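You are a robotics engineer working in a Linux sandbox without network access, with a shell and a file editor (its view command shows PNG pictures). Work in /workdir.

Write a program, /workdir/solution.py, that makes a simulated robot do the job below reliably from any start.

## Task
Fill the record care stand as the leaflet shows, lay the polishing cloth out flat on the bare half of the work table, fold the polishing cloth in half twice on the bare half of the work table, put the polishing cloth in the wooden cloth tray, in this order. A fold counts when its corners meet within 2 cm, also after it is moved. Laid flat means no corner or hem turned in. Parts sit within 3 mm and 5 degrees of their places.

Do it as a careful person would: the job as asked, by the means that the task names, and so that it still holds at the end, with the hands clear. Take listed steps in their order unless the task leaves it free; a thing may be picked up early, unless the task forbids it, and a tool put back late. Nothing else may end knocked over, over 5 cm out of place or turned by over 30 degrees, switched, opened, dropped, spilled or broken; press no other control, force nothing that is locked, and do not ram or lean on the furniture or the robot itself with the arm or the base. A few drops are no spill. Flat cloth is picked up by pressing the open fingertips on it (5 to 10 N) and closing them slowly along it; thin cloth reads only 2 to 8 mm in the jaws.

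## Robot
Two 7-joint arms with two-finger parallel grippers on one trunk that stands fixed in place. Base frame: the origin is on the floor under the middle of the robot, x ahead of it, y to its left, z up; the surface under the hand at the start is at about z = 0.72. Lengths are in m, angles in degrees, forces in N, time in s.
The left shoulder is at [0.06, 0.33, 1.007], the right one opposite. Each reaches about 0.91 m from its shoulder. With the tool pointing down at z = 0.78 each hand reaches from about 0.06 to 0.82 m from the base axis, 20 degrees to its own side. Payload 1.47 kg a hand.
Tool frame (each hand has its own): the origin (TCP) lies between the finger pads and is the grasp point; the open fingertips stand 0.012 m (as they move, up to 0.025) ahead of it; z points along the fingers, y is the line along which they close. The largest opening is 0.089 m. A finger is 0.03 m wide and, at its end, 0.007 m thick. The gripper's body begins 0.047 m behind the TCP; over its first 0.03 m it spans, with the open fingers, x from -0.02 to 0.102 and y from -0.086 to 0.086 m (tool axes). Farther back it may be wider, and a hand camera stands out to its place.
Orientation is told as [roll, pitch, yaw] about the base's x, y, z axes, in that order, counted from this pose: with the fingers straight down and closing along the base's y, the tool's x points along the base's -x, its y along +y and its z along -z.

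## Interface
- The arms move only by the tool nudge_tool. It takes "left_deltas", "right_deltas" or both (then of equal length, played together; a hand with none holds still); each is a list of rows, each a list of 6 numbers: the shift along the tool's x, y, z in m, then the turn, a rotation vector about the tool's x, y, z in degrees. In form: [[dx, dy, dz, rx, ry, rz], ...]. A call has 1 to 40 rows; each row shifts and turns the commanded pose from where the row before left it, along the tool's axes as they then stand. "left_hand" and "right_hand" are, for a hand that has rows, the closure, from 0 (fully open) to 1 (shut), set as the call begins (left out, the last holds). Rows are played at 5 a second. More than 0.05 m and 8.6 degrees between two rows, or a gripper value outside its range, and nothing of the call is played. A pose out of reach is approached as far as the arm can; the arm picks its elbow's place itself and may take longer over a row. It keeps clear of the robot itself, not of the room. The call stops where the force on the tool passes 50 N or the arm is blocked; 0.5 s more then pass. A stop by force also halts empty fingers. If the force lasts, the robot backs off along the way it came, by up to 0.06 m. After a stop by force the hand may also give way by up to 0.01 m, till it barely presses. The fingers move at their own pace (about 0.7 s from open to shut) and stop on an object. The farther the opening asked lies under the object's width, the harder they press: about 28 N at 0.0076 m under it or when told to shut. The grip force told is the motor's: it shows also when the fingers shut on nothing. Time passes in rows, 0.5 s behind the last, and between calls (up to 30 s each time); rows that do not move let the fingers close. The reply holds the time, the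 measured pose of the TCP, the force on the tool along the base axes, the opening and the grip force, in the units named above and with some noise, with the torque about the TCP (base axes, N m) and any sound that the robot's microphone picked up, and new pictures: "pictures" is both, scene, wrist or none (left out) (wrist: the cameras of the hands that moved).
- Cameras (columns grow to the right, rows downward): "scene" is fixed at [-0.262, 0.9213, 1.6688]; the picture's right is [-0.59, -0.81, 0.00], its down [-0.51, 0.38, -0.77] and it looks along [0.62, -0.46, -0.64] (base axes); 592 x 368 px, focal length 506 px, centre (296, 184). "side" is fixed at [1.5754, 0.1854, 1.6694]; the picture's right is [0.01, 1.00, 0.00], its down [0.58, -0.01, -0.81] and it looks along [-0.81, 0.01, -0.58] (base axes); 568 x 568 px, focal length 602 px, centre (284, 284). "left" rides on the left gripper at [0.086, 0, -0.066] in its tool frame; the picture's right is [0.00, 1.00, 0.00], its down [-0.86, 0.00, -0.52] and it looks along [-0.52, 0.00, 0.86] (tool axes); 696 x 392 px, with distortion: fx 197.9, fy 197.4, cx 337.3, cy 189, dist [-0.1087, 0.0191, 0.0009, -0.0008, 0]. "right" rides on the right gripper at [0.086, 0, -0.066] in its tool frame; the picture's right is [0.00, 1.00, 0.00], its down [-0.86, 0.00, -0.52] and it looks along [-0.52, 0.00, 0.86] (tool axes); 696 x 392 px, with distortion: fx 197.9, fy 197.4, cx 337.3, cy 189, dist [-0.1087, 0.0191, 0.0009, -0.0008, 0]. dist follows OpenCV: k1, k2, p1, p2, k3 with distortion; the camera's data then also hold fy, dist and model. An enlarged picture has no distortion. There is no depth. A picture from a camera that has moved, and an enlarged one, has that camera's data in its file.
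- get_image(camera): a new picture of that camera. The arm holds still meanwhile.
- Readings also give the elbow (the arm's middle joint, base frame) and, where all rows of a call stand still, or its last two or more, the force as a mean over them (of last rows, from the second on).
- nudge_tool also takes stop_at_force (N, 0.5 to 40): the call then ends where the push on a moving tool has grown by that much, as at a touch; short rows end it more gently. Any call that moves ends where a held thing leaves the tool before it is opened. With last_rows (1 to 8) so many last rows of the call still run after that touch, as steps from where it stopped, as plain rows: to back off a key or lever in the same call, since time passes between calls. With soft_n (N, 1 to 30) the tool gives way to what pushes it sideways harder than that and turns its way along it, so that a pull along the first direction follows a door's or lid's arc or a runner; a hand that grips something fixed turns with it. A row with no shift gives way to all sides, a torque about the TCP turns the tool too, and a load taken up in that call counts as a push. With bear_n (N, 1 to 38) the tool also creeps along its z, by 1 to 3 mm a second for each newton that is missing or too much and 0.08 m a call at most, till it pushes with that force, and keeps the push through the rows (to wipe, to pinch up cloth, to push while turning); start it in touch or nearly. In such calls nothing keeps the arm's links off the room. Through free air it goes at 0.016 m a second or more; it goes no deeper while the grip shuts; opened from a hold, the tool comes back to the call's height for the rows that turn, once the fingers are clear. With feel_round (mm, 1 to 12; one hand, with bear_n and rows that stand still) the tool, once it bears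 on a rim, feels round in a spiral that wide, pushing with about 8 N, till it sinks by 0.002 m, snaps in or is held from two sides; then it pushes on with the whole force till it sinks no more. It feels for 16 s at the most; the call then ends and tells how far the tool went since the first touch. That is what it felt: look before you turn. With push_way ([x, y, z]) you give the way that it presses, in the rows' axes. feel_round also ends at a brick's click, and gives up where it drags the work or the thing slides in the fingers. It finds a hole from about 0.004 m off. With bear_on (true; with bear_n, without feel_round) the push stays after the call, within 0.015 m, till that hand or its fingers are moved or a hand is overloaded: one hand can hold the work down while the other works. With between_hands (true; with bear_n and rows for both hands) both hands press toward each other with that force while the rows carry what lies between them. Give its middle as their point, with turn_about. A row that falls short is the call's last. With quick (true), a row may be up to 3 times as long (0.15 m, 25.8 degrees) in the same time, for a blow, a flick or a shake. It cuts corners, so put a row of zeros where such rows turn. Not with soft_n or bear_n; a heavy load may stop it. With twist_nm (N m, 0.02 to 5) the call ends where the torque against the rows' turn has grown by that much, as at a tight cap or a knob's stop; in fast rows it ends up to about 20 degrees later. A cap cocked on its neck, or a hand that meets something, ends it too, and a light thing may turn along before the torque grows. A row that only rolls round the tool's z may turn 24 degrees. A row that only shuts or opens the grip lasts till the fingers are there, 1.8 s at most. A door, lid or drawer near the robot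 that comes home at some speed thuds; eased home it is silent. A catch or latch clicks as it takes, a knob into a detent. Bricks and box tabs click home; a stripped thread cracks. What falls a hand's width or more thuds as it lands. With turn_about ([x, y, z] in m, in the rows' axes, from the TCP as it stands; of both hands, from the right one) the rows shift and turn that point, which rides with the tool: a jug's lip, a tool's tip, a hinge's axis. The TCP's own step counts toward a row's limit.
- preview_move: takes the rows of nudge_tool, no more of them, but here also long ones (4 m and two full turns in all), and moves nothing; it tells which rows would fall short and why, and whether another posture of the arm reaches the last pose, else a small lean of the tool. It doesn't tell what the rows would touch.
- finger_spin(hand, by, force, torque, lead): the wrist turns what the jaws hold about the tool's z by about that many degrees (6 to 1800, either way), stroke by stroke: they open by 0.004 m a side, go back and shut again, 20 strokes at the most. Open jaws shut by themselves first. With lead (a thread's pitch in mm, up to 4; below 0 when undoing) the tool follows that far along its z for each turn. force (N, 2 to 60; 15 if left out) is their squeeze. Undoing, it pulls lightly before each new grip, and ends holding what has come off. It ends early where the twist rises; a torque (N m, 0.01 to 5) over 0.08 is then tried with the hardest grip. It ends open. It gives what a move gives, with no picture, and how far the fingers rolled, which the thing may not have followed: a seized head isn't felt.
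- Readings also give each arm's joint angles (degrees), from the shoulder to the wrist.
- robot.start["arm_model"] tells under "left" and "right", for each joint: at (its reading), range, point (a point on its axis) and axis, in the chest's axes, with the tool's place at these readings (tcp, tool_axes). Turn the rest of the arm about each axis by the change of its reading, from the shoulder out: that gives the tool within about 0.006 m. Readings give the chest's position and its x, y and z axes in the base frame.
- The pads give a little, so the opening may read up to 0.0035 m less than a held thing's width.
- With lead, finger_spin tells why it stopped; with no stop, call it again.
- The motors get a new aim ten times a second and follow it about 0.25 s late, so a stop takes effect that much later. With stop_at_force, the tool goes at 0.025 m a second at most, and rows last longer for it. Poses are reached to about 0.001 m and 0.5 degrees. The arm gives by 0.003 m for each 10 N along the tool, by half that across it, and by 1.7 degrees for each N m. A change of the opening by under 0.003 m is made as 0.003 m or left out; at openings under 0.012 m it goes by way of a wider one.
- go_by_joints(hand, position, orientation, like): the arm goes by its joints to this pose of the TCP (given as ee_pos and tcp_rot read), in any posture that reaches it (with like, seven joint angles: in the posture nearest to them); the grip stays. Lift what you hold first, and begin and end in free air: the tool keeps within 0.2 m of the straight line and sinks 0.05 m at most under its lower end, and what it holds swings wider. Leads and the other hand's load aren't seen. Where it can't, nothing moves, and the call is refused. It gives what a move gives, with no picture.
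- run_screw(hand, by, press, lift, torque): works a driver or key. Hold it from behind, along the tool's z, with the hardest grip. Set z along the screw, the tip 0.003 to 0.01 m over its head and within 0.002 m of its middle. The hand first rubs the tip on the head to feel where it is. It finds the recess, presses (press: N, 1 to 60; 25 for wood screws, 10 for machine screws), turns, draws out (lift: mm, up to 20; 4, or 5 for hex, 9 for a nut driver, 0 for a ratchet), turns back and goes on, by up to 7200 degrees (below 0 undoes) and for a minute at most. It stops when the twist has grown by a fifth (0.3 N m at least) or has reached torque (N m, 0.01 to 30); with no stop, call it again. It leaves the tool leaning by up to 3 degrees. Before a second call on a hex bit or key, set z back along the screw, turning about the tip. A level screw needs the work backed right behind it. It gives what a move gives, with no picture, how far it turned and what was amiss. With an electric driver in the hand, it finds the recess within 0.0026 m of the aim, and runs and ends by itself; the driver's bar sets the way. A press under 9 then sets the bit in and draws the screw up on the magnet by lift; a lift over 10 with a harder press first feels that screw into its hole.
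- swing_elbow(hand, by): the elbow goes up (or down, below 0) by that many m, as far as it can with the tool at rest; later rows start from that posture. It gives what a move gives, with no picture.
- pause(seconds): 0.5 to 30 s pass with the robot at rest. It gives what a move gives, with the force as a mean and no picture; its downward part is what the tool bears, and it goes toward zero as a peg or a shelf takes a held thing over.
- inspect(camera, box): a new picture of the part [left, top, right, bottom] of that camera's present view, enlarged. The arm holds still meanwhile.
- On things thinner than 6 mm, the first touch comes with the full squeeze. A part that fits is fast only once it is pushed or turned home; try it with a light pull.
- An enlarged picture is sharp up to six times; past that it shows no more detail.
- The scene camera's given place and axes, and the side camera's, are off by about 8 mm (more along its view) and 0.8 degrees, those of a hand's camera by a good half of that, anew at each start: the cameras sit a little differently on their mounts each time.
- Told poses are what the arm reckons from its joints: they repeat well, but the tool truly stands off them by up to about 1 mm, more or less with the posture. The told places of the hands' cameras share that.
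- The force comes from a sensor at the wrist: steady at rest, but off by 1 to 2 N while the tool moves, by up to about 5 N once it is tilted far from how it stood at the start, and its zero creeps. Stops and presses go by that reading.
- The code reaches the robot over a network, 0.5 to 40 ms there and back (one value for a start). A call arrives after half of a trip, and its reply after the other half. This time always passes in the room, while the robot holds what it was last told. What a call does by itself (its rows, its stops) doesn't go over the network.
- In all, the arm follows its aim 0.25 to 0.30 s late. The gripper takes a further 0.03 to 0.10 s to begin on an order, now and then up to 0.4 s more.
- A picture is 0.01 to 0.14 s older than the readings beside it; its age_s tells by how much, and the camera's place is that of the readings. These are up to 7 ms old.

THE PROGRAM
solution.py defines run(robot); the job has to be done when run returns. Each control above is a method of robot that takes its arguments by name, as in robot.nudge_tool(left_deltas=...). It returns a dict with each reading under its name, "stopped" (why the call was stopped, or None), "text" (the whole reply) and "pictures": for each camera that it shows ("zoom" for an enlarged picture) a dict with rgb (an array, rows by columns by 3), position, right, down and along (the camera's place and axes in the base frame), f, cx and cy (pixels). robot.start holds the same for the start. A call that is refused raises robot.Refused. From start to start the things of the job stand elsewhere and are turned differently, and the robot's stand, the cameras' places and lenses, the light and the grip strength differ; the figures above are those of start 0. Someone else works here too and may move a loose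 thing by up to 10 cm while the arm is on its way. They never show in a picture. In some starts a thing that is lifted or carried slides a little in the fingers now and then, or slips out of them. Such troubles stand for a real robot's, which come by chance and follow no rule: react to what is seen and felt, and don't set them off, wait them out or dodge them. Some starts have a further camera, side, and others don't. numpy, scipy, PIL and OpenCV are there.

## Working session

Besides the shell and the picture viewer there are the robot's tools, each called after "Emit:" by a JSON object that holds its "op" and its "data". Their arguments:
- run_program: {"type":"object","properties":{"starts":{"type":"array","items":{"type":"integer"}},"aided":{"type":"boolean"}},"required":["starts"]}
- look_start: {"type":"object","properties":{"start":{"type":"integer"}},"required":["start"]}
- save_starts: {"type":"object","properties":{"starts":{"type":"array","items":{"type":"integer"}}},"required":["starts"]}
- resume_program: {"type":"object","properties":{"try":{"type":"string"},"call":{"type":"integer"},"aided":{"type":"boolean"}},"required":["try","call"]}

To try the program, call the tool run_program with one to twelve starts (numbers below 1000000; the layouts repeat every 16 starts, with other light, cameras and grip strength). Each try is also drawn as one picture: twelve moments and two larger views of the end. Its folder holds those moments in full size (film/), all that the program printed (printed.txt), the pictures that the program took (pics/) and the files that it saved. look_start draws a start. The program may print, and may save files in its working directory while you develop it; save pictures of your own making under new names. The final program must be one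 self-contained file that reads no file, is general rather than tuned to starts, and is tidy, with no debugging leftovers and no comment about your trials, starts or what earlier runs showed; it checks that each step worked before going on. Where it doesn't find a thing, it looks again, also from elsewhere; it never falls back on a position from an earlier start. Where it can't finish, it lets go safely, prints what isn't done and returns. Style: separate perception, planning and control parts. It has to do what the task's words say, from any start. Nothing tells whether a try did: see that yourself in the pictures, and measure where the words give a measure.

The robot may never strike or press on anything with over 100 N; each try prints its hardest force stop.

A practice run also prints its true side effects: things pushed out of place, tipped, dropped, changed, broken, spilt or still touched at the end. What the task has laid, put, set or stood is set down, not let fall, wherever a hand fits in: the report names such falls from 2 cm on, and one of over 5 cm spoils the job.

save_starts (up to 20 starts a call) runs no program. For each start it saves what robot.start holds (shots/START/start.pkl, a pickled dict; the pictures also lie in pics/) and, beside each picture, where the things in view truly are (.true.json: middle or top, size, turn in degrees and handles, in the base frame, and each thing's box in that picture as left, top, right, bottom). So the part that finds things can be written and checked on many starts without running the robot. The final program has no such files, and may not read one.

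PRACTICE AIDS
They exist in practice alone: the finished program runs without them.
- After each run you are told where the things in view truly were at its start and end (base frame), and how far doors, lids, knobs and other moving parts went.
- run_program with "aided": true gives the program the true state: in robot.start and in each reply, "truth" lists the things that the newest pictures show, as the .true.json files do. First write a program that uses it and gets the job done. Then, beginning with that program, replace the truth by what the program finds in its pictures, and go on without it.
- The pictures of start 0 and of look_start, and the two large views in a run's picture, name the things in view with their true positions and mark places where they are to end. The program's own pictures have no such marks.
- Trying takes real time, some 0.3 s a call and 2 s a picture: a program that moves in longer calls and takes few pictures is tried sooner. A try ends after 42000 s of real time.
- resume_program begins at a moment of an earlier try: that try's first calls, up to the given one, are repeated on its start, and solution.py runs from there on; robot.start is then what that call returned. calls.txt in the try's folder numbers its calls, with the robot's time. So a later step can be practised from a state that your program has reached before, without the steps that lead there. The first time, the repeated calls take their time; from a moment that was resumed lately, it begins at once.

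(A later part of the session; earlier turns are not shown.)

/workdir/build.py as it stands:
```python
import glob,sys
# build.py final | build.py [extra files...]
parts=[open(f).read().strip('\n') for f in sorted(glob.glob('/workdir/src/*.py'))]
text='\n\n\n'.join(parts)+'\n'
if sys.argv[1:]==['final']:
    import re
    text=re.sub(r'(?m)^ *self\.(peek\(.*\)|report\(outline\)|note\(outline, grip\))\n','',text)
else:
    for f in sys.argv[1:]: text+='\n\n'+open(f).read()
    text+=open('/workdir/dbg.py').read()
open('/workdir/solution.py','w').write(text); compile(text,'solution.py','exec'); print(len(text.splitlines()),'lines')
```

```bash
cd /workdir; for d in runs/102*; do echo $d; sed -n '/> iron/,$p' $d/log.txt | cut -c1-210; done
```

```text
runs/102_start3
 11.9 > iron
 16.5 #5 nudge 20 {'left_hand': 1.0, 'right_hand': 1.0} l [536.9 257.7 779.9] [ 0.3  0.2 89.7] gap 0.0 g23 F[ 0.3  0.  -0.2] r [534.9  -2.7 777.2] [ -0.1  -0.4 -90. ] gap 0.0 g23 F[0.2 0.1 0.3] 
 17.2 #6 nudge 1  l [536.4 258.1 773.9] [-0.2  0.1 89.7] gap 0.0 g23 F[0.1 0.  0.1] r [536.5  -1.3 774.7] [ -0.2   0.1 -90. ] gap 0.0 g22 F[0.3 0.2 0.2] 
 18.9 #7 nudge 6  l [536.2 257.  748.9] [-0.2  0.1 90.3] gap 0.0 g23 F[0. 0. 0.] r [535.6  -1.  749.2] [  0.1   0.1 -90.4] gap 0.0 g22 F[0.4 0.2 0.3] 
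 20.4 #8 nudge 5  l [509.8 262.8 749.6] [-0.1 -0.4 89.8] gap 0.0 g23 F[-0.1  0.  -0.1] r [509.1  -6.6 749.6] [  0.1   0.1 -89.8] gap 0.0 g23 F[ 0.5 -0.3 -0.1] 
 21.5 #9 nudge 2 {'bear_n': 10} l [510.2 262.7 743.9] [ 0.3 -0.1 89.8] gap 0.0 g23 F[-3.3  0.7  7. ] r [509.3  -6.3 744.3] [  0.1   0.  -89.9] gap 0.0 g23 F[-3.2 -3.1  8.5] 
 22.2 #10 nudge 1  l [509.2 262.5 752.9] [ 0.3 -0.2 89.8] gap 0.0 g23 F[-0.1 -0.2 -0.3] r [509.4  -6.8 752.5] [  0.1   0.1 -89.9] gap 0.0 g23 F[ 0.5 -0.1  0.1] 
 23.5 #11 nudge 4  l [501.7 272.5 749.3] [-0.3  0.2 89.8] gap 0.0 g23 F[0.1 0.  0. ] r [500.2 -14.5 749.8] [  0.1   0.1 -90.4] gap 0.0 g23 F[0.4 0.2 0.3] 
 24.4 #12 nudge 2 {'bear_n': 10} l [501.9 272.5 744. ] [-0.3  0.1 90. ] gap 0.0 g23 F[-3.   1.2  7.8] r [500.6 -15.4 744.3] [  0.2   0.  -90.4] gap 0.0 g23 F[-0.3 -1.1  5.1] 
 25.1 #13 nudge 1  l [501.  272.4 752.9] [-0.1  0.  89.8] gap 0.0 g23 F[ 0.   0.1 -0.2] r [499.8 -15.1 753.2] [  0.    0.1 -90.4] gap 0.0 g23 F[ 0.1  0.  -0.1] 
 26.5 #14 nudge 4  l [492.5 279.6 749.9] [-0.1  0.  89.8] gap 0.0 g23 F[ 0.  -0.1 -0.2] r [492.3 -23.6 749. ] [  0.1  -0.4 -89.9] gap 0.0 g23 F[0.4 0.2 0.2] 
 27.4 #15 nudge 2 {'bear_n': 10} l [492.9 279.7 743.8] [-0.1  0.  89.8] gap 0.0 g22 F[-2.9  0.2  7.8] r [492.7 -23.2 744.4] [  0.2  -0.3 -89.8] gap 0.0 g22 F[-1.6 -1.3  6.4] 
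 28.1 #16 nudge 1  l [492.8 279.7 752.5] [ 0.   0.  89.8] gap 0.0 g23 F[ 0.  -0.2 -0.3] r [491.6 -23.5 752.2] [  0.1  -0.4 -89.9] gap 0.0 g22 F[ 0.1 -0.4  0.1] 
 29.8 #17 nudge 5  l [492.4 280.2 833.1] [-0.1  0.  89.8] gap 0.0 g23 F[ 0.   0.  -0.1] r [492.1 -23.3 833.9] [  0.1  -0.4 -89.9] gap 0.0 g22 F[ 0.3 -0.5  0.2] 
 29.8 > iron
 32.3 #18 nudge 10 {'left_hand': 1.0, 'right_hand': 1.0} l [748.7 265.1 779.2] [ 0.   0.1 89.9] gap 0.0 g23 F[ 0.  -0.1  0. ] r [757.7   5.3 778.5] [ 19.8   0.  -89.9] gap 0.0 g23 F[ 0.  -0.1  0.7] 
 33.2 #19 nudge 1  l [749.2 264.4 774.6] [-0.1  0.1 89.8] gap 0.0 g22 F[0.  0.1 0. ] r [758.    6.1 776. ] [ 20.3   0.1 -90.4] gap 0.0 g22 F[-0.1 -0.2  0.4] 
 34.9 #20 nudge 6  l [748.4 264.6 749.6] [ 0.   0.1 89.8] gap 0.0 g23 F[0.2 0.  0. ] r [758.3   6.2 749.7] [ 19.7   0.  -89.9] gap 0.0 g23 F[ 0.2 -0.1  0.2] 
 36.5 #21 nudge 5  l [773.4 271.9 749.3] [-2.7 -0.5 90.3] gap 0.0 g23 F[-0.1  0.2 -0.5] r [781.6   3.2 749.5] [ 26.9   0.1 -90.1] gap 0.0 g23 F[ 0.3 -0.2  0.4] 
 37.4 #22 nudge 2 {'bear_n': 10} l [774.7 271.7 744.2] [-2.8 -0.4 90.2] gap 0.0 g22 F[-1.1  0.4  3.9] r [785.8   2.3 744. ] [ 26.9   0.2 -90.1] gap 0.0 g23 F[-0.7 -0.5  2.5] 
 38.3 #23 nudge 2 {'bear_n': 10} l [775.1 271.7 744.1] [-3.  -0.2 90.1] gap 0.0 g23 F[-3.3  1.   8.4] r [787.6   3.4 744. ] [ 27.2   0.  -90.2] gap 0.0 g22 F[-3.  -1.8  7. ] 
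 39.3 #24 nudge 1  l [774.3 271.5 748.9] [-2.8 -0.4 90.2] gap 0.0 g23 F[0.  0.2 0.1] r [787.8   3.1 750.5] [ 27.    0.1 -90.1] gap 0.0 g23 F[ 0.2 -0.3  0.5] 
 40.6 #25 nudge 4  l [781.6 280.9 749.2] [-4.8  0.  89.9] gap 0.0 g23 F[ 0.  -0.1 -0.2] r [791.2  -5.9 749. ] [ 28.8   0.  -90.1] gap 0.0 g22 F[0.3 0.2 0.2] 
 41.5 #26 nudge 2 {'bear_n': 10} l [782.9 280.9 744.1] [-5.   0.  89.9] gap 0.0 g23 F[-0.2  0.2  3. ] r [795.8  -5.7 743.5] [ 28.9   0.  -90.1] gap 0.0 g23 F[-0.9 -0.5  2.6] 
 42.4 #27 nudge 2 {'bear_n': 10} l [783.4 280.8 744.1] [-5.1  0.  89.9] gap 0.0 g23 F[-2.9  0.6  8.3] r [797.4  -5.  743.5] [ 29.2   0.  -90.1] gap 0.0 g23 F[-3.5 -0.9  7. ] 
 43.2 #28 nudge 1  l [782.1 280.6 749.1] [-4.8  0.  89.9] gap 0.0 g23 F[ 0.3  0.2 -0.2] r [797.4  -6.1 751.1] [ 29.    0.  -90.1] gap 0.0 g23 F[ 0.7 -0.2  0.9] 
 44.5 #29 nudge 4  l [788.2 290.3 750.1] [-6.3  0.  89.9] gap 0.0 g22 F[ 0.1  0.  -0.1] r [798.9 -12.4 748.8] [ 31.   -0.1 -90.1] gap 0.0 g23 F[0.1 0.  0.2] 
 45.4 #30 nudge 2 {'bear_n': 10} l [790.4 290.1 744.2] [-6.5  0.  89.9] gap 0.0 g23 F[-0.1  0.5  3.7] r [803.2 -12.3 743.4] [ 31.1   0.  -90.1] gap 0.0 g22 F[0. 0. 3.] 
 46.3 #31 nudge 2 {'bear_n': 10} l [790.8 290.  744.2] [-6.4  0.  89.9] gap 0.0 g22 F[-4.7  0.6  9.3] r [805.2 -11.6 743.4] [ 31.2   0.  -90.1] gap 0.0 g23 F[-3.  -0.8  6.7] 
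 47.1 #32 nudge 1  l [789.7 289.4 749.5] [-6.3  0.1 89.9] gap 0.0 g22 F[ 0.4 -0.4 -0.2] r [805.3 -13.1 750.2] [ 30.9  -0.1 -90.1] gap 0.0 g22 F[0.3 0.1 0.5] 
 48.6 #33 nudge 5  l [790.  290.5 829.8] [-6.3  0.1 89.9] gap 0.0 g23 F[ 0.4  0.  -0.2] r [804.9 -12.5 830.6] [ 30.9  -0.1 -90.1] gap 0.0 g23 F[ 0.8 -0.1  0.3] 
 48.6 done real 140
```

```bash
cd /workdir; rm -rf src_103; cp -r src src_103; python build.py final; cp solution.py solution_103.py; python - <<'E'
import importlib.util
s=importlib.util.spec_from_file_location('s','/workdir/solution.py'); m=importlib.util.module_from_spec(s); import sys; sys.modules['s']=m; s.loader.exec_module(m); print('ok')
E
grep -n "self\.\(peek\|report\)" solution.py; grep -n "self\.note(" solution.py | cut -c1-100
```

```text
2293 lines
ok
1461:            self.note(part, locate(views, [self.seat(part)], 0.002, self.things(part), 0.45))
1467:                    self.note(part, locate(views, guesses, 0.26, self.things(), 0.5, possible=l
1486:        self.note(part, seen)
1547:        self.note(part, None)
1646:                self.note(part, None)
```

Emit:
{"op": "run_program", "data": {"starts": [200,201,202,203,204,205,206,207,208,209,210,211]}}

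```text
start 200: the program ran to its end; ended at 1064 s after 564 calls; force stops 0; side effects: none; picture: runs/103_start200/film.png
truly, at the start (base frame, m): record wash bottle middle [0.53, 0.565, 0.8], turned -90.0 degrees; stylus fluid vial middle [0.45, 0.385, 0.78], turned -90.0 degrees; record weight middle [0.525, 0.48, 0.766], turned -90.0 degrees; single adaptor middle [0.448, 0.446, 0.754], turned -90.0 degrees; velvet record brush middle [0.447, 0.546, 0.763], turned -86.0 degrees; bubble level middle [0.52, 0.395, 0.757], turned -90.0 degrees; polishing cloth middle [0.554, 0.184, 0.742], its own corners [[0.574, 0.163, 0.721], [0.636, 0.118, 0.725], [0.55, 0.224, 0.721], [0.449, 0.206, 0.721]], 21% lying open; bare half of the work table top [0.65, 0.41, 0.72], turned -90.0 degrees; tray top [0.509, -0.18, 0.725], turned -92.0 degrees; cream care board middle [0.565, 0.48, 0.734], turned -90.0 degrees; record care stand middle [0.65, 0.48, 0.76], turned -90.0 degrees; wooden cloth tray middle [0.509, -0.18, 0.731], turned -92.0 degrees
truly, at the end (base frame, m): record wash bottle middle [0.679, 0.559, 0.808], turned -90.0 degrees; stylus fluid vial middle [0.679, 0.508, 0.788], turned -90.0 degrees; record weight middle [0.672, 0.407, 0.774], turned -90.0 degrees; single adaptor middle [0.622, 0.456, 0.762], turned -90.0 degrees; velvet record brush middle [0.62, 0.537, 0.771], turned -90.0 degrees; bubble level middle [0.618, 0.399, 0.765], turned -90.0 degrees; polishing cloth middle [0.509, -0.178, 0.727], its own corners [[0.585, -0.102, 0.729], [0.585, -0.107, 0.726], [0.585, -0.105, 0.727], [0.583, -0.102, 0.728]], 26% lying open; bare half of the work table top [0.65, 0.41, 0.72], turned -90.0 degrees; tray top [0.509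, -0.18, 0.725], turned -92.0 degrees; cream care board middle [0.565, 0.48, 0.734], turned -90.0 degrees; wooden cloth tray middle [0.509, -0.18, 0.731], turned -92.0 degrees; record care stand middle [0.65, 0.48, 0.76], turned -90.0 degrees
truly, parts that move: badge die slide slides from 0 (shut) to 100 (open) mm: 0 at the start, 0 to 0 on the way, 0 at the end; badge press plunger slides from 0 (shut) to 31 (open) mm: -0 at the start, -0 to -0 on the way, -0 at the end
Done: the stand is filled, and the cloth lies folded twice in its tray.

start 201: the program ran to its end; ended at 558 s after 293 calls; force stops 0; side effects: none; picture: runs/103_start201/film.png
truly, at the start (base frame, m): record wash bottle middle [0.53, 0.465, 0.8], turned -90.0 degrees; stylus fluid vial middle [0.45, 0.285, 0.78], turned -90.0 degrees; record weight middle [0.525, 0.38, 0.766], turned -90.0 degrees; single adaptor middle [0.448, 0.346, 0.754], turned -90.0 degrees; velvet record brush middle [0.447, 0.446, 0.763], turned -86.0 degrees; bubble level middle [0.52, 0.295, 0.757], turned -90.0 degrees; polishing cloth middle [0.554, 0.084, 0.742], its own corners [[0.574, 0.063, 0.721], [0.636, 0.018, 0.725], [0.55, 0.124, 0.721], [0.448, 0.106, 0.721]], 21% lying open; bare half of the work table top [0.65, 0.31, 0.72], turned -90.0 degrees; tray top [0.507, -0.275, 0.725], turned -88.0 degrees; cream care board middle [0.565, 0.38, 0.734], turned -90.0 degrees; record care stand middle [0.65, 0.38, 0.76], turned -90.0 degrees; wooden cloth tray middle [0.507, -0.275, 0.731], turned -88.0 degrees
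truly, at the end (base frame, m): record wash bottle middle [0.677, 0.459, 0.808], turned -90.0 degrees; stylus fluid vial middle [0.679, 0.408, 0.788], turned -90.0 degrees; record weight middle [0.673, 0.308, 0.774], turned -90.0 degrees; single adaptor middle [0.622, 0.356, 0.762], turned -90.0 degrees; velvet record brush middle [0.619, 0.437, 0.771], turned -89.0 degrees; bubble level middle [0.619, 0.299, 0.765], turned -90.0 degrees; polishing cloth middle [0.507, -0.273, 0.728], its own corners [[0.576, -0.192, 0.733], [0.575, -0.199, 0.726], [0.576, -0.194, 0.727], [0.574, -0.193, 0.731]], 26% lying open; bare half of the work table top [0.65, 0.31, 0.72], turned -90.0 degrees; tray top [0.507, -0.275, 0.725], turned -88.0 degrees; wooden cloth tray middle [0.507, -0.275, 0.731], turned -88.0 degrees; cream care board middle [0.565, 0.38, 0.734], turned -90.0 degrees
truly, parts that move: badge die slide slides from 0 (shut) to 100 (open) mm: 0 at the start, 0 to 0 on the way, 0 at the end; badge press plunger slides from 0 (shut) to 31 (open) mm: -0 at the start, -0 to -0 on the way, -0 at the end
Done: the stand is filled, and the cloth lies folded twice in its tray.

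start 202: the program ran to its end; ended at 547 s after 294 calls; force stops 0; side effects: none; picture: runs/103_start202/film.png
truly, at the start (base frame, m): record wash bottle middle [0.53, 0.465, 0.8], turned -90.0 degrees; stylus fluid vial middle [0.45, 0.285, 0.78], turned -90.0 degrees; record weight middle [0.525, 0.38, 0.766], turned -90.0 degrees; single adaptor middle [0.448, 0.346, 0.754], turned -90.0 degrees; velvet record brush middle [0.447, 0.446, 0.763], turned -86.0 degrees; bubble level middle [0.52, 0.295, 0.757], turned -90.0 degrees; polishing cloth middle [0.554, 0.084, 0.742], its own corners [[0.574, 0.063, 0.721], [0.636, 0.018, 0.725], [0.55, 0.124, 0.721], [0.448, 0.106, 0.721]], 21% lying open; bare half of the work table top [0.65, 0.31, 0.72], turned -90.0 degrees; tray top [0.525, -0.285, 0.725], turned -90.0 degrees; cream care board middle [0.565, 0.38, 0.734], turned -90.0 degrees; record care stand middle [0.65, 0.38, 0.76], turned -90.0 degrees; wooden cloth tray middle [0.525, -0.285, 0.731], turned -90.0 degrees
truly, at the end (base frame, m): record wash bottle middle [0.678, 0.46, 0.808], turned -90.0 degrees; stylus fluid vial middle [0.678, 0.409, 0.788], turned -90.0 degrees; record weight middle [0.672, 0.308, 0.774], turned -91.0 degrees; single adaptor middle [0.623, 0.356, 0.762], turned -90.0 degrees; velvet record brush middle [0.62, 0.437, 0.771], turned -89.0 degrees; bubble level middle [0.619, 0.299, 0.765], turned -90.0 degrees; polishing cloth middle [0.524, -0.283, 0.727], its own corners [[0.595, -0.203, 0.73], [0.596, -0.21, 0.726], [0.599, -0.207, 0.727], [0.593, -0.204, 0.729]], 26% lying open; bare half of the work table top [0.65, 0.31, 0.72], turned -90.0 degrees; tray top [0.525, -0.285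, 0.725], turned -90.0 degrees; wooden cloth tray middle [0.525, -0.285, 0.731], turned -90.0 degrees; cream care board middle [0.565, 0.38, 0.734], turned -90.0 degrees
truly, parts that move: badge die slide slides from 0 (shut) to 100 (open) mm: 0 at the start, 0 to 0 on the way, 0 at the end; badge press plunger slides from 0 (shut) to 31 (open) mm: -0 at the start, -0 to -0 on the way, -0 at the end
Done: the stand is filled, and the cloth lies folded twice in its tray.

start 203: the program ran to its end; ended at 504 s after 242 calls; force stops 0; side effects: none; picture: runs/103_start203/film.png
truly, at the start (base frame, m): record wash bottle middle [0.63, 0.515, 0.8], turned -90.0 degrees; stylus fluid vial middle [0.55, 0.335, 0.78], turned -90.0 degrees; record weight middle [0.625, 0.43, 0.766], turned -90.0 degrees; single adaptor middle [0.548, 0.396, 0.754], turned -90.0 degrees; velvet record brush middle [0.547, 0.496, 0.763], turned -86.0 degrees; bubble level middle [0.62, 0.345, 0.757], turned -90.0 degrees; polishing cloth middle [0.654, 0.134, 0.742], its own corners [[0.674, 0.113, 0.721], [0.736, 0.068, 0.725], [0.65, 0.174, 0.721], [0.549, 0.156, 0.721]], 21% lying open; bare half of the work table top [0.75, 0.36, 0.72], turned -90.0 degrees; tray top [0.605, -0.218, 0.725], turned -92.0 degrees; cream care board middle [0.665, 0.43, 0.734], turned -90.0 degrees; record care stand middle [0.75, 0.43, 0.76], turned -90.0 degrees
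truly, at the end (base frame, m): record wash bottle middle [0.779, 0.51, 0.808], turned -90.0 degrees; stylus fluid vial middle [0.778, 0.458, 0.788], turned -90.0 degrees; record weight middle [0.772, 0.359, 0.774], turned -90.0 degrees; single adaptor middle [0.723, 0.406, 0.762], turned -90.0 degrees; velvet record brush middle [0.719, 0.487, 0.771], turned -90.0 degrees; bubble level middle [0.718, 0.348, 0.765], turned -91.0 degrees; polishing cloth middle [0.654, 0.134, 0.742], its own corners [[0.674, 0.113, 0.721], [0.736, 0.068, 0.725], [0.65, 0.174, 0.721], [0.549, 0.156, 0.721]], 21% lying open; bare half of the work table top [0.75, 0.36, 0.72], turned -90.0 degrees; tray top [0.605, -0.218, 0.725], turned -92.0 degrees; cream care board middle [0.665, 0.43, 0.734], turned -90.0 degrees; record care stand middle [0.75, 0.43, 0.76], turned -90.0 degrees; leaflet middle [0.939, 0.29, 0.853], turned -92.0 degrees; wooden cloth tray middle [0.605, -0.218, 0.731], turned -92.0 degrees
Not done: filling the record care stand, laying the polishing cloth flat, folding it twice, putting it in its tray. Stopped because not all parts stay in their places in the stand.

start 204: the program ran to its end; ended at 644 s after 343 calls; force stops 0; side effects: none; picture: runs/103_start204/film.png
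truly, at the start (base frame, m): record wash bottle middle [0.63, 0.515, 0.8], turned -90.0 degrees; stylus fluid vial middle [0.55, 0.335, 0.78], turned -90.0 degrees; record weight middle [0.625, 0.43, 0.766], turned -90.0 degrees; single adaptor middle [0.548, 0.396, 0.754], turned -90.0 degrees; velvet record brush middle [0.547, 0.496, 0.763], turned -86.0 degrees; bubble level middle [0.62, 0.345, 0.757], turned -90.0 degrees; polishing cloth middle [0.654, 0.134, 0.742], its own corners [[0.674, 0.113, 0.721], [0.736, 0.068, 0.725], [0.65, 0.174, 0.721], [0.549, 0.156, 0.721]], 21% lying open; bare half of the work table top [0.75, 0.36, 0.72], turned -90.0 degrees; tray top [0.619, -0.26, 0.725], turned -96.0 degrees; wooden cloth tray middle [0.619, -0.26, 0.731], turned -96.0 degrees
truly, at the end (base frame, m): record wash bottle middle [0.777, 0.51, 0.808], turned -90.0 degrees; stylus fluid vial middle [0.777, 0.457, 0.788], turned -90.0 degrees; record weight middle [0.772, 0.358, 0.774], turned -90.0 degrees; single adaptor middle [0.722, 0.406, 0.762], turned -91.0 degrees; velvet record brush middle [0.719, 0.486, 0.771], turned -89.0 degrees; bubble level middle [0.718, 0.349, 0.765], turned -84.0 degrees; polishing cloth middle [0.619, -0.261, 0.727], its own corners [[0.701, -0.193, 0.731], [0.7, -0.199, 0.726], [0.696, -0.195, 0.726], [0.699, -0.194, 0.73]], 26% lying open; bare half of the work table top [0.75, 0.36, 0.72], turned -90.0 degrees; tray top [0.619, -0.26, 0.725], turned -96.0 degrees; wooden cloth tray middle [0.619, -0.26, 0.731], turned -96.0 degrees
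truly, parts that move: badge die slide slides from 0 (shut) to 100 (open) mm: 0 at the start, 0 to 0 on the way, 0 at the end; badge press plunger slides from 0 (shut) to 31 (open) mm: -0 at the start, -0 to -0 on the way, -0 at the end
Done: the stand is filled, and the cloth lies folded twice in its tray.

start 205: the program ran to its end; ended at 335 s after 161 calls; force stops 0; side effects: none; picture: runs/103_start205/film.png
truly, at the start (base frame, m): record wash bottle middle [0.48, 0.465, 0.8], turned -90.0 degrees; stylus fluid vial middle [0.4, 0.285, 0.78], turned -90.0 degrees; record weight middle [0.475, 0.38, 0.766], turned -90.0 degrees; single adaptor middle [0.398, 0.346, 0.754], turned -90.0 degrees; velvet record brush middle [0.397, 0.446, 0.763], turned -86.0 degrees; bubble level middle [0.47, 0.295, 0.757], turned -90.0 degrees; polishing cloth middle [0.504, 0.084, 0.742], its own corners [[0.524, 0.063, 0.721], [0.586, 0.018, 0.725], [0.5, 0.124, 0.721], [0.398, 0.106, 0.721]], 21% lying open; bare half of the work table top [0.6, 0.31, 0.72], turned -90.0 degrees; tray top [0.458, -0.29, 0.725], turned -88.0 degrees; cream care board middle [0.515, 0.38, 0.734], turned -90.0 degrees; record care stand middle [0.6, 0.38, 0.76], turned -90.0 degrees
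truly, at the end (base frame, m): record wash bottle middle [0.628, 0.459, 0.808], turned -91.0 degrees; stylus fluid vial middle [0.627, 0.406, 0.788], turned -91.0 degrees; record weight middle [0.62, 0.306, 0.774], turned -91.0 degrees; single adaptor middle [0.571, 0.355, 0.762], turned -91.0 degrees; velvet record brush middle [0.568, 0.435, 0.771], turned -90.0 degrees; bubble level middle [0.567, 0.298, 0.765], turned -86.0 degrees; polishing cloth middle [0.504, 0.084, 0.742], its own corners [[0.524, 0.063, 0.721], [0.586, 0.018, 0.725], [0.5, 0.124, 0.721], [0.398, 0.106, 0.721]], 21% lying open; bare half of the work table top [0.6, 0.31, 0.72], turned -90.0 degrees; tray top [0.458, -0.29, 0.725], turned -88.0 degrees; cream care board middle [0.515, 0.38, 0.734], turned -90.0 degrees; record care stand middle [0.599, 0.379, 0.76], turned -91.0 degrees; wooden cloth tray middle [0.458, -0.29, 0.731], turned -88.0 degrees; leaflet middle [0.802, 0.227, 0.853], turned -94.0 degrees
Not done: filling the record care stand, laying the polishing cloth flat, folding it twice, putting it in its tray. Stopped because not all parts stay in their places in the stand.

start 206: the program ran to its end; ended at 600 s after 316 calls; force stops 0; side effects: none; picture: runs/103_start206/film.png
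truly, at the start (base frame, m): record wash bottle middle [0.48, 0.615, 0.8], turned -90.0 degrees; stylus fluid vial middle [0.4, 0.435, 0.78], turned -90.0 degrees; record weight middle [0.475, 0.53, 0.766], turned -90.0 degrees; single adaptor middle [0.398, 0.496, 0.754], turned -90.0 degrees; velvet record brush middle [0.397, 0.596, 0.763], turned -86.0 degrees; bubble level middle [0.47, 0.445, 0.757], turned -90.0 degrees; polishing cloth middle [0.504, 0.234, 0.742], its own corners [[0.524, 0.213, 0.721], [0.586, 0.168, 0.725], [0.5, 0.274, 0.721], [0.399, 0.256, 0.721]], 21% lying open; bare half of the work table top [0.6, 0.46, 0.72], turned -90.0 degrees; tray top [0.468, -0.134, 0.725], turned -97.0 degrees; wooden cloth tray middle [0.468, -0.134, 0.731], turned -97.0 degrees; cream care board middle [0.515, 0.53, 0.734], turned -90.0 degrees; record care stand middle [0.6, 0.53, 0.76], turned -90.0 degrees; badge press plunger middle [0.87, -0.04, 0.857], slid to -0.0 (shut 0.0, open 0.031); pin badge middle [0.698, -0.21, 0.727], turned -97.0 degrees
truly, at the end (base frame, m): record wash bottle middle [0.627, 0.611, 0.808], turned -90.0 degrees; stylus fluid vial middle [0.627, 0.558, 0.788], turned -90.0 degrees; record weight middle [0.622, 0.459, 0.774], turned -90.0 degrees; single adaptor middle [0.572, 0.506, 0.762], turned -90.0 degrees; velvet record brush middle [0.569, 0.587, 0.771], turned -90.0 degrees; bubble level middle [0.569, 0.449, 0.765], turned -90.0 degrees; polishing cloth middle [0.468, -0.13, 0.728], its own corners [[0.551, -0.063, 0.732], [0.548, -0.068, 0.726], [0.551, -0.062, 0.727], [0.549, -0.063, 0.731]], 26% lying open; bare half of the work table top [0.6, 0.46, 0.72], turned -90.0 degrees; tray top [0.468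, -0.134, 0.725], turned -97.0 degrees; cream care board middle [0.515, 0.53, 0.734], turned -90.0 degrees; record care stand middle [0.6, 0.53, 0.76], turned -90.0 degrees; wooden cloth tray middle [0.468, -0.134, 0.731], turned -97.0 degrees
truly, parts that move: badge press plunger slides from 0 (shut) to 31 (open) mm: -0 at the start, -0 to -0 on the way, -0 at the end; badge die slide slides from 0 (shut) to 100 (open) mm: 0 at the start, 0 to 0 on the way, 0 at the end
Done: the stand is filled, and the cloth lies folded twice in its tray.

start 207: the program ran to its end; ended at 579 s after 310 calls; force stops 0; side effects: none; picture: runs/103_start207/film.png
truly, at the start (base frame, m): record wash bottle middle [0.63, 0.465, 0.8], turned -90.0 degrees; stylus fluid vial middle [0.55, 0.285, 0.78], turned -90.0 degrees; record weight middle [0.625, 0.38, 0.766], turned -90.0 degrees; single adaptor middle [0.548, 0.346, 0.754], turned -90.0 degrees; velvet record brush middle [0.547, 0.446, 0.763], turned -86.0 degrees; bubble level middle [0.62, 0.295, 0.757], turned -90.0 degrees; polishing cloth middle [0.654, 0.084, 0.742], its own corners [[0.674, 0.063, 0.721], [0.736, 0.018, 0.725], [0.65, 0.124, 0.721], [0.548, 0.106, 0.721]], 21% lying open; bare half of the work table top [0.75, 0.31, 0.72], turned -90.0 degrees; tray top [0.609, -0.284, 0.725], turned -94.0 degrees; cream care board middle [0.665, 0.38, 0.734], turned -90.0 degrees; wooden cloth tray middle [0.609, -0.284, 0.731], turned -94.0 degrees; record care stand middle [0.75, 0.38, 0.76], turned -90.0 degrees
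truly, at the end (base frame, m): record wash bottle middle [0.778, 0.46, 0.808], turned -90.0 degrees; stylus fluid vial middle [0.778, 0.409, 0.788], turned -90.0 degrees; record weight middle [0.771, 0.308, 0.774], turned -91.0 degrees; single adaptor middle [0.722, 0.356, 0.762], turned -91.0 degrees; velvet record brush middle [0.719, 0.437, 0.771], turned -89.0 degrees; bubble level middle [0.718, 0.299, 0.765], turned -90.0 degrees; polishing cloth middle [0.608, -0.282, 0.727], its own corners [[0.683, -0.207, 0.732], [0.684, -0.214, 0.726], [0.686, -0.21, 0.727], [0.682, -0.207, 0.729]], 26% lying open; tray top [0.609, -0.284, 0.725], turned -94.0 degrees; wooden cloth tray middle [0.609, -0.284, 0.731], turned -94.0 degrees
truly, parts that move: badge die slide slides from 0 (shut) to 100 (open) mm: 0 at the start, 0 to 0 on the way, 0 at the end; badge press plunger slides from 0 (shut) to 31 (open) mm: -0 at the start, -0 to -0 on the way, -0 at the end; fuzz pedal foot switch slides from 0 (shut) to 3 (open) mm: -0 at the start, -0 to -0 on the way, -0 at the end
Done: the stand is filled, and the cloth lies folded twice in its tray.

start 208: the program ran to its end; ended at 769 s after 385 calls; force stops 0; side effects: none; picture: runs/103_start208/film.png
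truly, at the start (base frame, m): record wash bottle middle [0.53, 0.615, 0.8], turned -90.0 degrees; stylus fluid vial middle [0.45, 0.435, 0.78], turned -90.0 degrees; record weight middle [0.525, 0.53, 0.766], turned -90.0 degrees; single adaptor middle [0.448, 0.496, 0.754], turned -90.0 degrees; velvet record brush middle [0.447, 0.596, 0.763], turned -86.0 degrees; bubble level middle [0.52, 0.445, 0.757], turned -90.0 degrees; polishing cloth middle [0.554, 0.234, 0.742], its own corners [[0.574, 0.213, 0.721], [0.636, 0.168, 0.725], [0.55, 0.274, 0.721], [0.449, 0.256, 0.721]], 21% lying open; bare half of the work table top [0.65, 0.46, 0.72], turned -90.0 degrees; tray top [0.518, -0.177, 0.725], turned -98.0 degrees; wooden cloth tray middle [0.518, -0.177, 0.731], turned -98.0 degrees
truly, at the end (base frame, m): record wash bottle middle [0.677, 0.607, 0.808], turned -91.0 degrees; stylus fluid vial middle [0.676, 0.555, 0.788], turned -97.0 degrees; record weight middle [0.668, 0.455, 0.774], turned -91.0 degrees; single adaptor middle [0.619, 0.504, 0.762], turned -91.0 degrees; velvet record brush middle [0.617, 0.583, 0.771], turned -91.0 degrees; bubble level middle [0.614, 0.446, 0.765], turned -94.0 degrees; polishing cloth middle [0.52, -0.174, 0.728], its own corners [[0.603, -0.11, 0.73], [0.602, -0.107, 0.73], [0.6, -0.109, 0.729], [0.599, -0.111, 0.726]], 26% lying open; bare half of the work table top [0.65, 0.46, 0.72], turned -90.0 degrees; tray top [0.518, -0.177, 0.725], turned -98.0 degrees; cream care board middle [0.565, 0.53, 0.734], turned -90.0 degrees; wooden cloth tray middle [0.518, -0.177, 0.731], turned -98.0 degrees; record care stand middle [0.647, 0.527, 0.76], turned -91.0 degrees
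truly, parts that move: badge die slide slides from 0 (shut) to 100 (open) mm: 0 at the start, 0 to 0 on the way, 0 at the end; badge press plunger slides from 0 (shut) to 31 (open) mm: -0 at the start, -0 to -0 on the way, -0 at the end
Done: the stand is filled, and the cloth lies folded twice in its tray.

start 209: the program ran to its end; ended at 683 s after 378 calls; force stops 0; side effects: none; picture: runs/103_start209/film.png
truly, at the start (base frame, m): record wash bottle middle [0.63, 0.465, 0.8], turned -90.0 degrees; stylus fluid vial middle [0.55, 0.285, 0.78], turned -90.0 degrees; record weight middle [0.625, 0.38, 0.766], turned -90.0 degrees; single adaptor middle [0.548, 0.346, 0.754], turned -90.0 degrees; velvet record brush middle [0.547, 0.446, 0.763], turned -86.0 degrees; bubble level middle [0.62, 0.295, 0.757], turned -90.0 degrees; polishing cloth middle [0.654, 0.084, 0.742], its own corners [[0.674, 0.063, 0.721], [0.736, 0.018, 0.725], [0.65, 0.124, 0.721], [0.548, 0.106, 0.721]], 21% lying open; bare half of the work table top [0.75, 0.31, 0.72], turned -90.0 degrees; tray top [0.616, -0.298, 0.725], turned -94.0 degrees; wooden cloth tray middle [0.616, -0.298, 0.731], turned -94.0 degrees
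truly, at the end (base frame, m): record wash bottle middle [0.777, 0.459, 0.808], turned -91.0 degrees; stylus fluid vial middle [0.777, 0.409, 0.788], turned -90.0 degrees; record weight middle [0.773, 0.308, 0.774], turned -91.0 degrees; single adaptor middle [0.722, 0.355, 0.762], turned -90.0 degrees; velvet record brush middle [0.72, 0.436, 0.771], turned -90.0 degrees; bubble level middle [0.718, 0.298, 0.765], turned -90.0 degrees; polishing cloth middle [0.616, -0.296, 0.728], its own corners [[0.691, -0.227, 0.726], [0.694, -0.224, 0.728], [0.694, -0.225, 0.733], [0.694, -0.228, 0.726]], 25% lying open; bare half of the work table top [0.75, 0.31, 0.72], turned -90.0 degrees; tray top [0.616, -0.298, 0.725], turned -94.0 degrees; wooden cloth tray middle [0.616, -0.298, 0.731], turned -94.0 degrees
truly, parts that move: badge die slide slides from 0 (shut) to 100 (open) mm: 0 at the start, 0 to 0 on the way, 0 at the end; badge press plunger slides from 0 (shut) to 31 (open) mm: -0 at the start, -0 to -0 on the way, -0 at the end
Done: the stand is filled, and the cloth lies folded twice in its tray.

start 210: the program ran to its end; ended at 602 s after 316 calls; force stops 0; side effects: none; picture: runs/103_start210/film.png
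truly, at the start (base frame, m): record wash bottle middle [0.58, 0.515, 0.8], turned -90.0 degrees; stylus fluid vial middle [0.5, 0.335, 0.78], turned -90.0 degrees; record weight middle [0.575, 0.43, 0.766], turned -90.0 degrees; single adaptor middle [0.498, 0.396, 0.754], turned -90.0 degrees; velvet record brush middle [0.497, 0.496, 0.763], turned -86.0 degrees; bubble level middle [0.57, 0.345, 0.757], turned -90.0 degrees; polishing cloth middle [0.604, 0.135, 0.742], its own corners [[0.624, 0.113, 0.721], [0.686, 0.068, 0.725], [0.6, 0.174, 0.721], [0.498, 0.156, 0.721]], 21% lying open; bare half of the work table top [0.7, 0.36, 0.72], turned -90.0 degrees; tray top [0.553, -0.254, 0.725], turned -89.0 degrees; cream care board middle [0.615, 0.43, 0.734], turned -90.0 degrees
truly, at the end (base frame, m): record wash bottle middle [0.728, 0.511, 0.808], turned -90.0 degrees; stylus fluid vial middle [0.729, 0.458, 0.788], turned -90.0 degrees; record weight middle [0.722, 0.359, 0.774], turned -94.0 degrees; single adaptor middle [0.672, 0.406, 0.762], turned -91.0 degrees; velvet record brush middle [0.669, 0.487, 0.771], turned -90.0 degrees; bubble level middle [0.668, 0.349, 0.765], turned -89.0 degrees; polishing cloth middle [0.553, -0.249, 0.728], its own corners [[0.623, -0.17, 0.736], [0.624, -0.177, 0.726], [0.624, -0.17, 0.727], [0.621, -0.171, 0.734]], 26% lying open; bare half of the work table top [0.7, 0.36, 0.72], turned -90.0 degrees; tray top [0.553, -0.254, 0.725], turned -89.0 degrees; wooden cloth tray middle [0.553, -0.254, 0.731], turned -89.0 degrees; cream care board middle [0.615, 0.43, 0.734], turned -90.0 degrees
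truly, parts that move: badge die slide slides from 0 (shut) to 100 (open) mm: 0 at the start, 0 to 0 on the way, 0 at the end; badge press plunger slides from 0 (shut) to 31 (open) mm: -0 at the start, -0 to -0 on the way, -0 at the end
Done: the stand is filled, and the cloth lies folded twice in its tray.

start 211: the program ran to its end; ended at 2096 s after 1102 calls; force stops 0; side effects: none; picture: runs/103_start211/film.png
truly, at the start (base frame, m): record wash bottle middle [0.63, 0.565, 0.8], turned -90.0 degrees; stylus fluid vial middle [0.55, 0.385, 0.78], turned -90.0 degrees; record weight middle [0.625, 0.48, 0.766], turned -90.0 degrees; single adaptor middle [0.548, 0.446, 0.754], turned -90.0 degrees; velvet record brush middle [0.547, 0.546, 0.763], turned -86.0 degrees; bubble level middle [0.62, 0.395, 0.757], turned -90.0 degrees; polishing cloth middle [0.654, 0.184, 0.742], its own corners [[0.674, 0.163, 0.721], [0.736, 0.118, 0.725], [0.65, 0.224, 0.721], [0.549, 0.206, 0.721]], 21% lying open; bare half of the work table top [0.75, 0.41, 0.72], turned -90.0 degrees; tray top [0.617, -0.22, 0.725], turned -90.0 degrees; cream care board middle [0.665, 0.48, 0.734], turned -90.0 degrees; wooden cloth tray middle [0.617, -0.22, 0.731], turned -90.0 degrees; record care stand middle [0.75, 0.48, 0.76], turned -90.0 degrees
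truly, at the end (base frame, m): record wash bottle middle [0.777, 0.56, 0.808], turned -90.0 degrees; stylus fluid vial middle [0.778, 0.507, 0.788], turned -90.0 degrees; record weight middle [0.772, 0.408, 0.774], turned -90.0 degrees; single adaptor middle [0.722, 0.456, 0.762], turned -90.0 degrees; velvet record brush middle [0.719, 0.536, 0.771], turned -89.0 degrees; bubble level middle [0.719, 0.398, 0.765], turned -89.0 degrees; polishing cloth middle [0.674, 0.111, 0.723], its own corners [[0.541, -0.055, 0.728], [0.52, 0.258, 0.721], [0.758, 0.254, 0.721], [0.784, 0.026, 0.729]], 83% lying open; bare half of the work table top [0.75, 0.41, 0.72], turned -90.0 degrees; tray top [0.617, -0.22, 0.725], turned -90.0 degrees; wooden cloth tray middle [0.617, -0.22, 0.731], turned -90.0 degrees
truly, parts that move: badge die slide slides from 0 (shut) to 100 (open) mm: 0 at the start, 0 to 0 on the way, 0 at the end; badge press plunger slides from 0 (shut) to 31 (open) mm: -0 at the start, -0 to -0 on the way, -0 at the end
Not done: laying the polishing cloth flat, folding it twice, putting it in its tray. Stopped because the cloth is out of reach.
```

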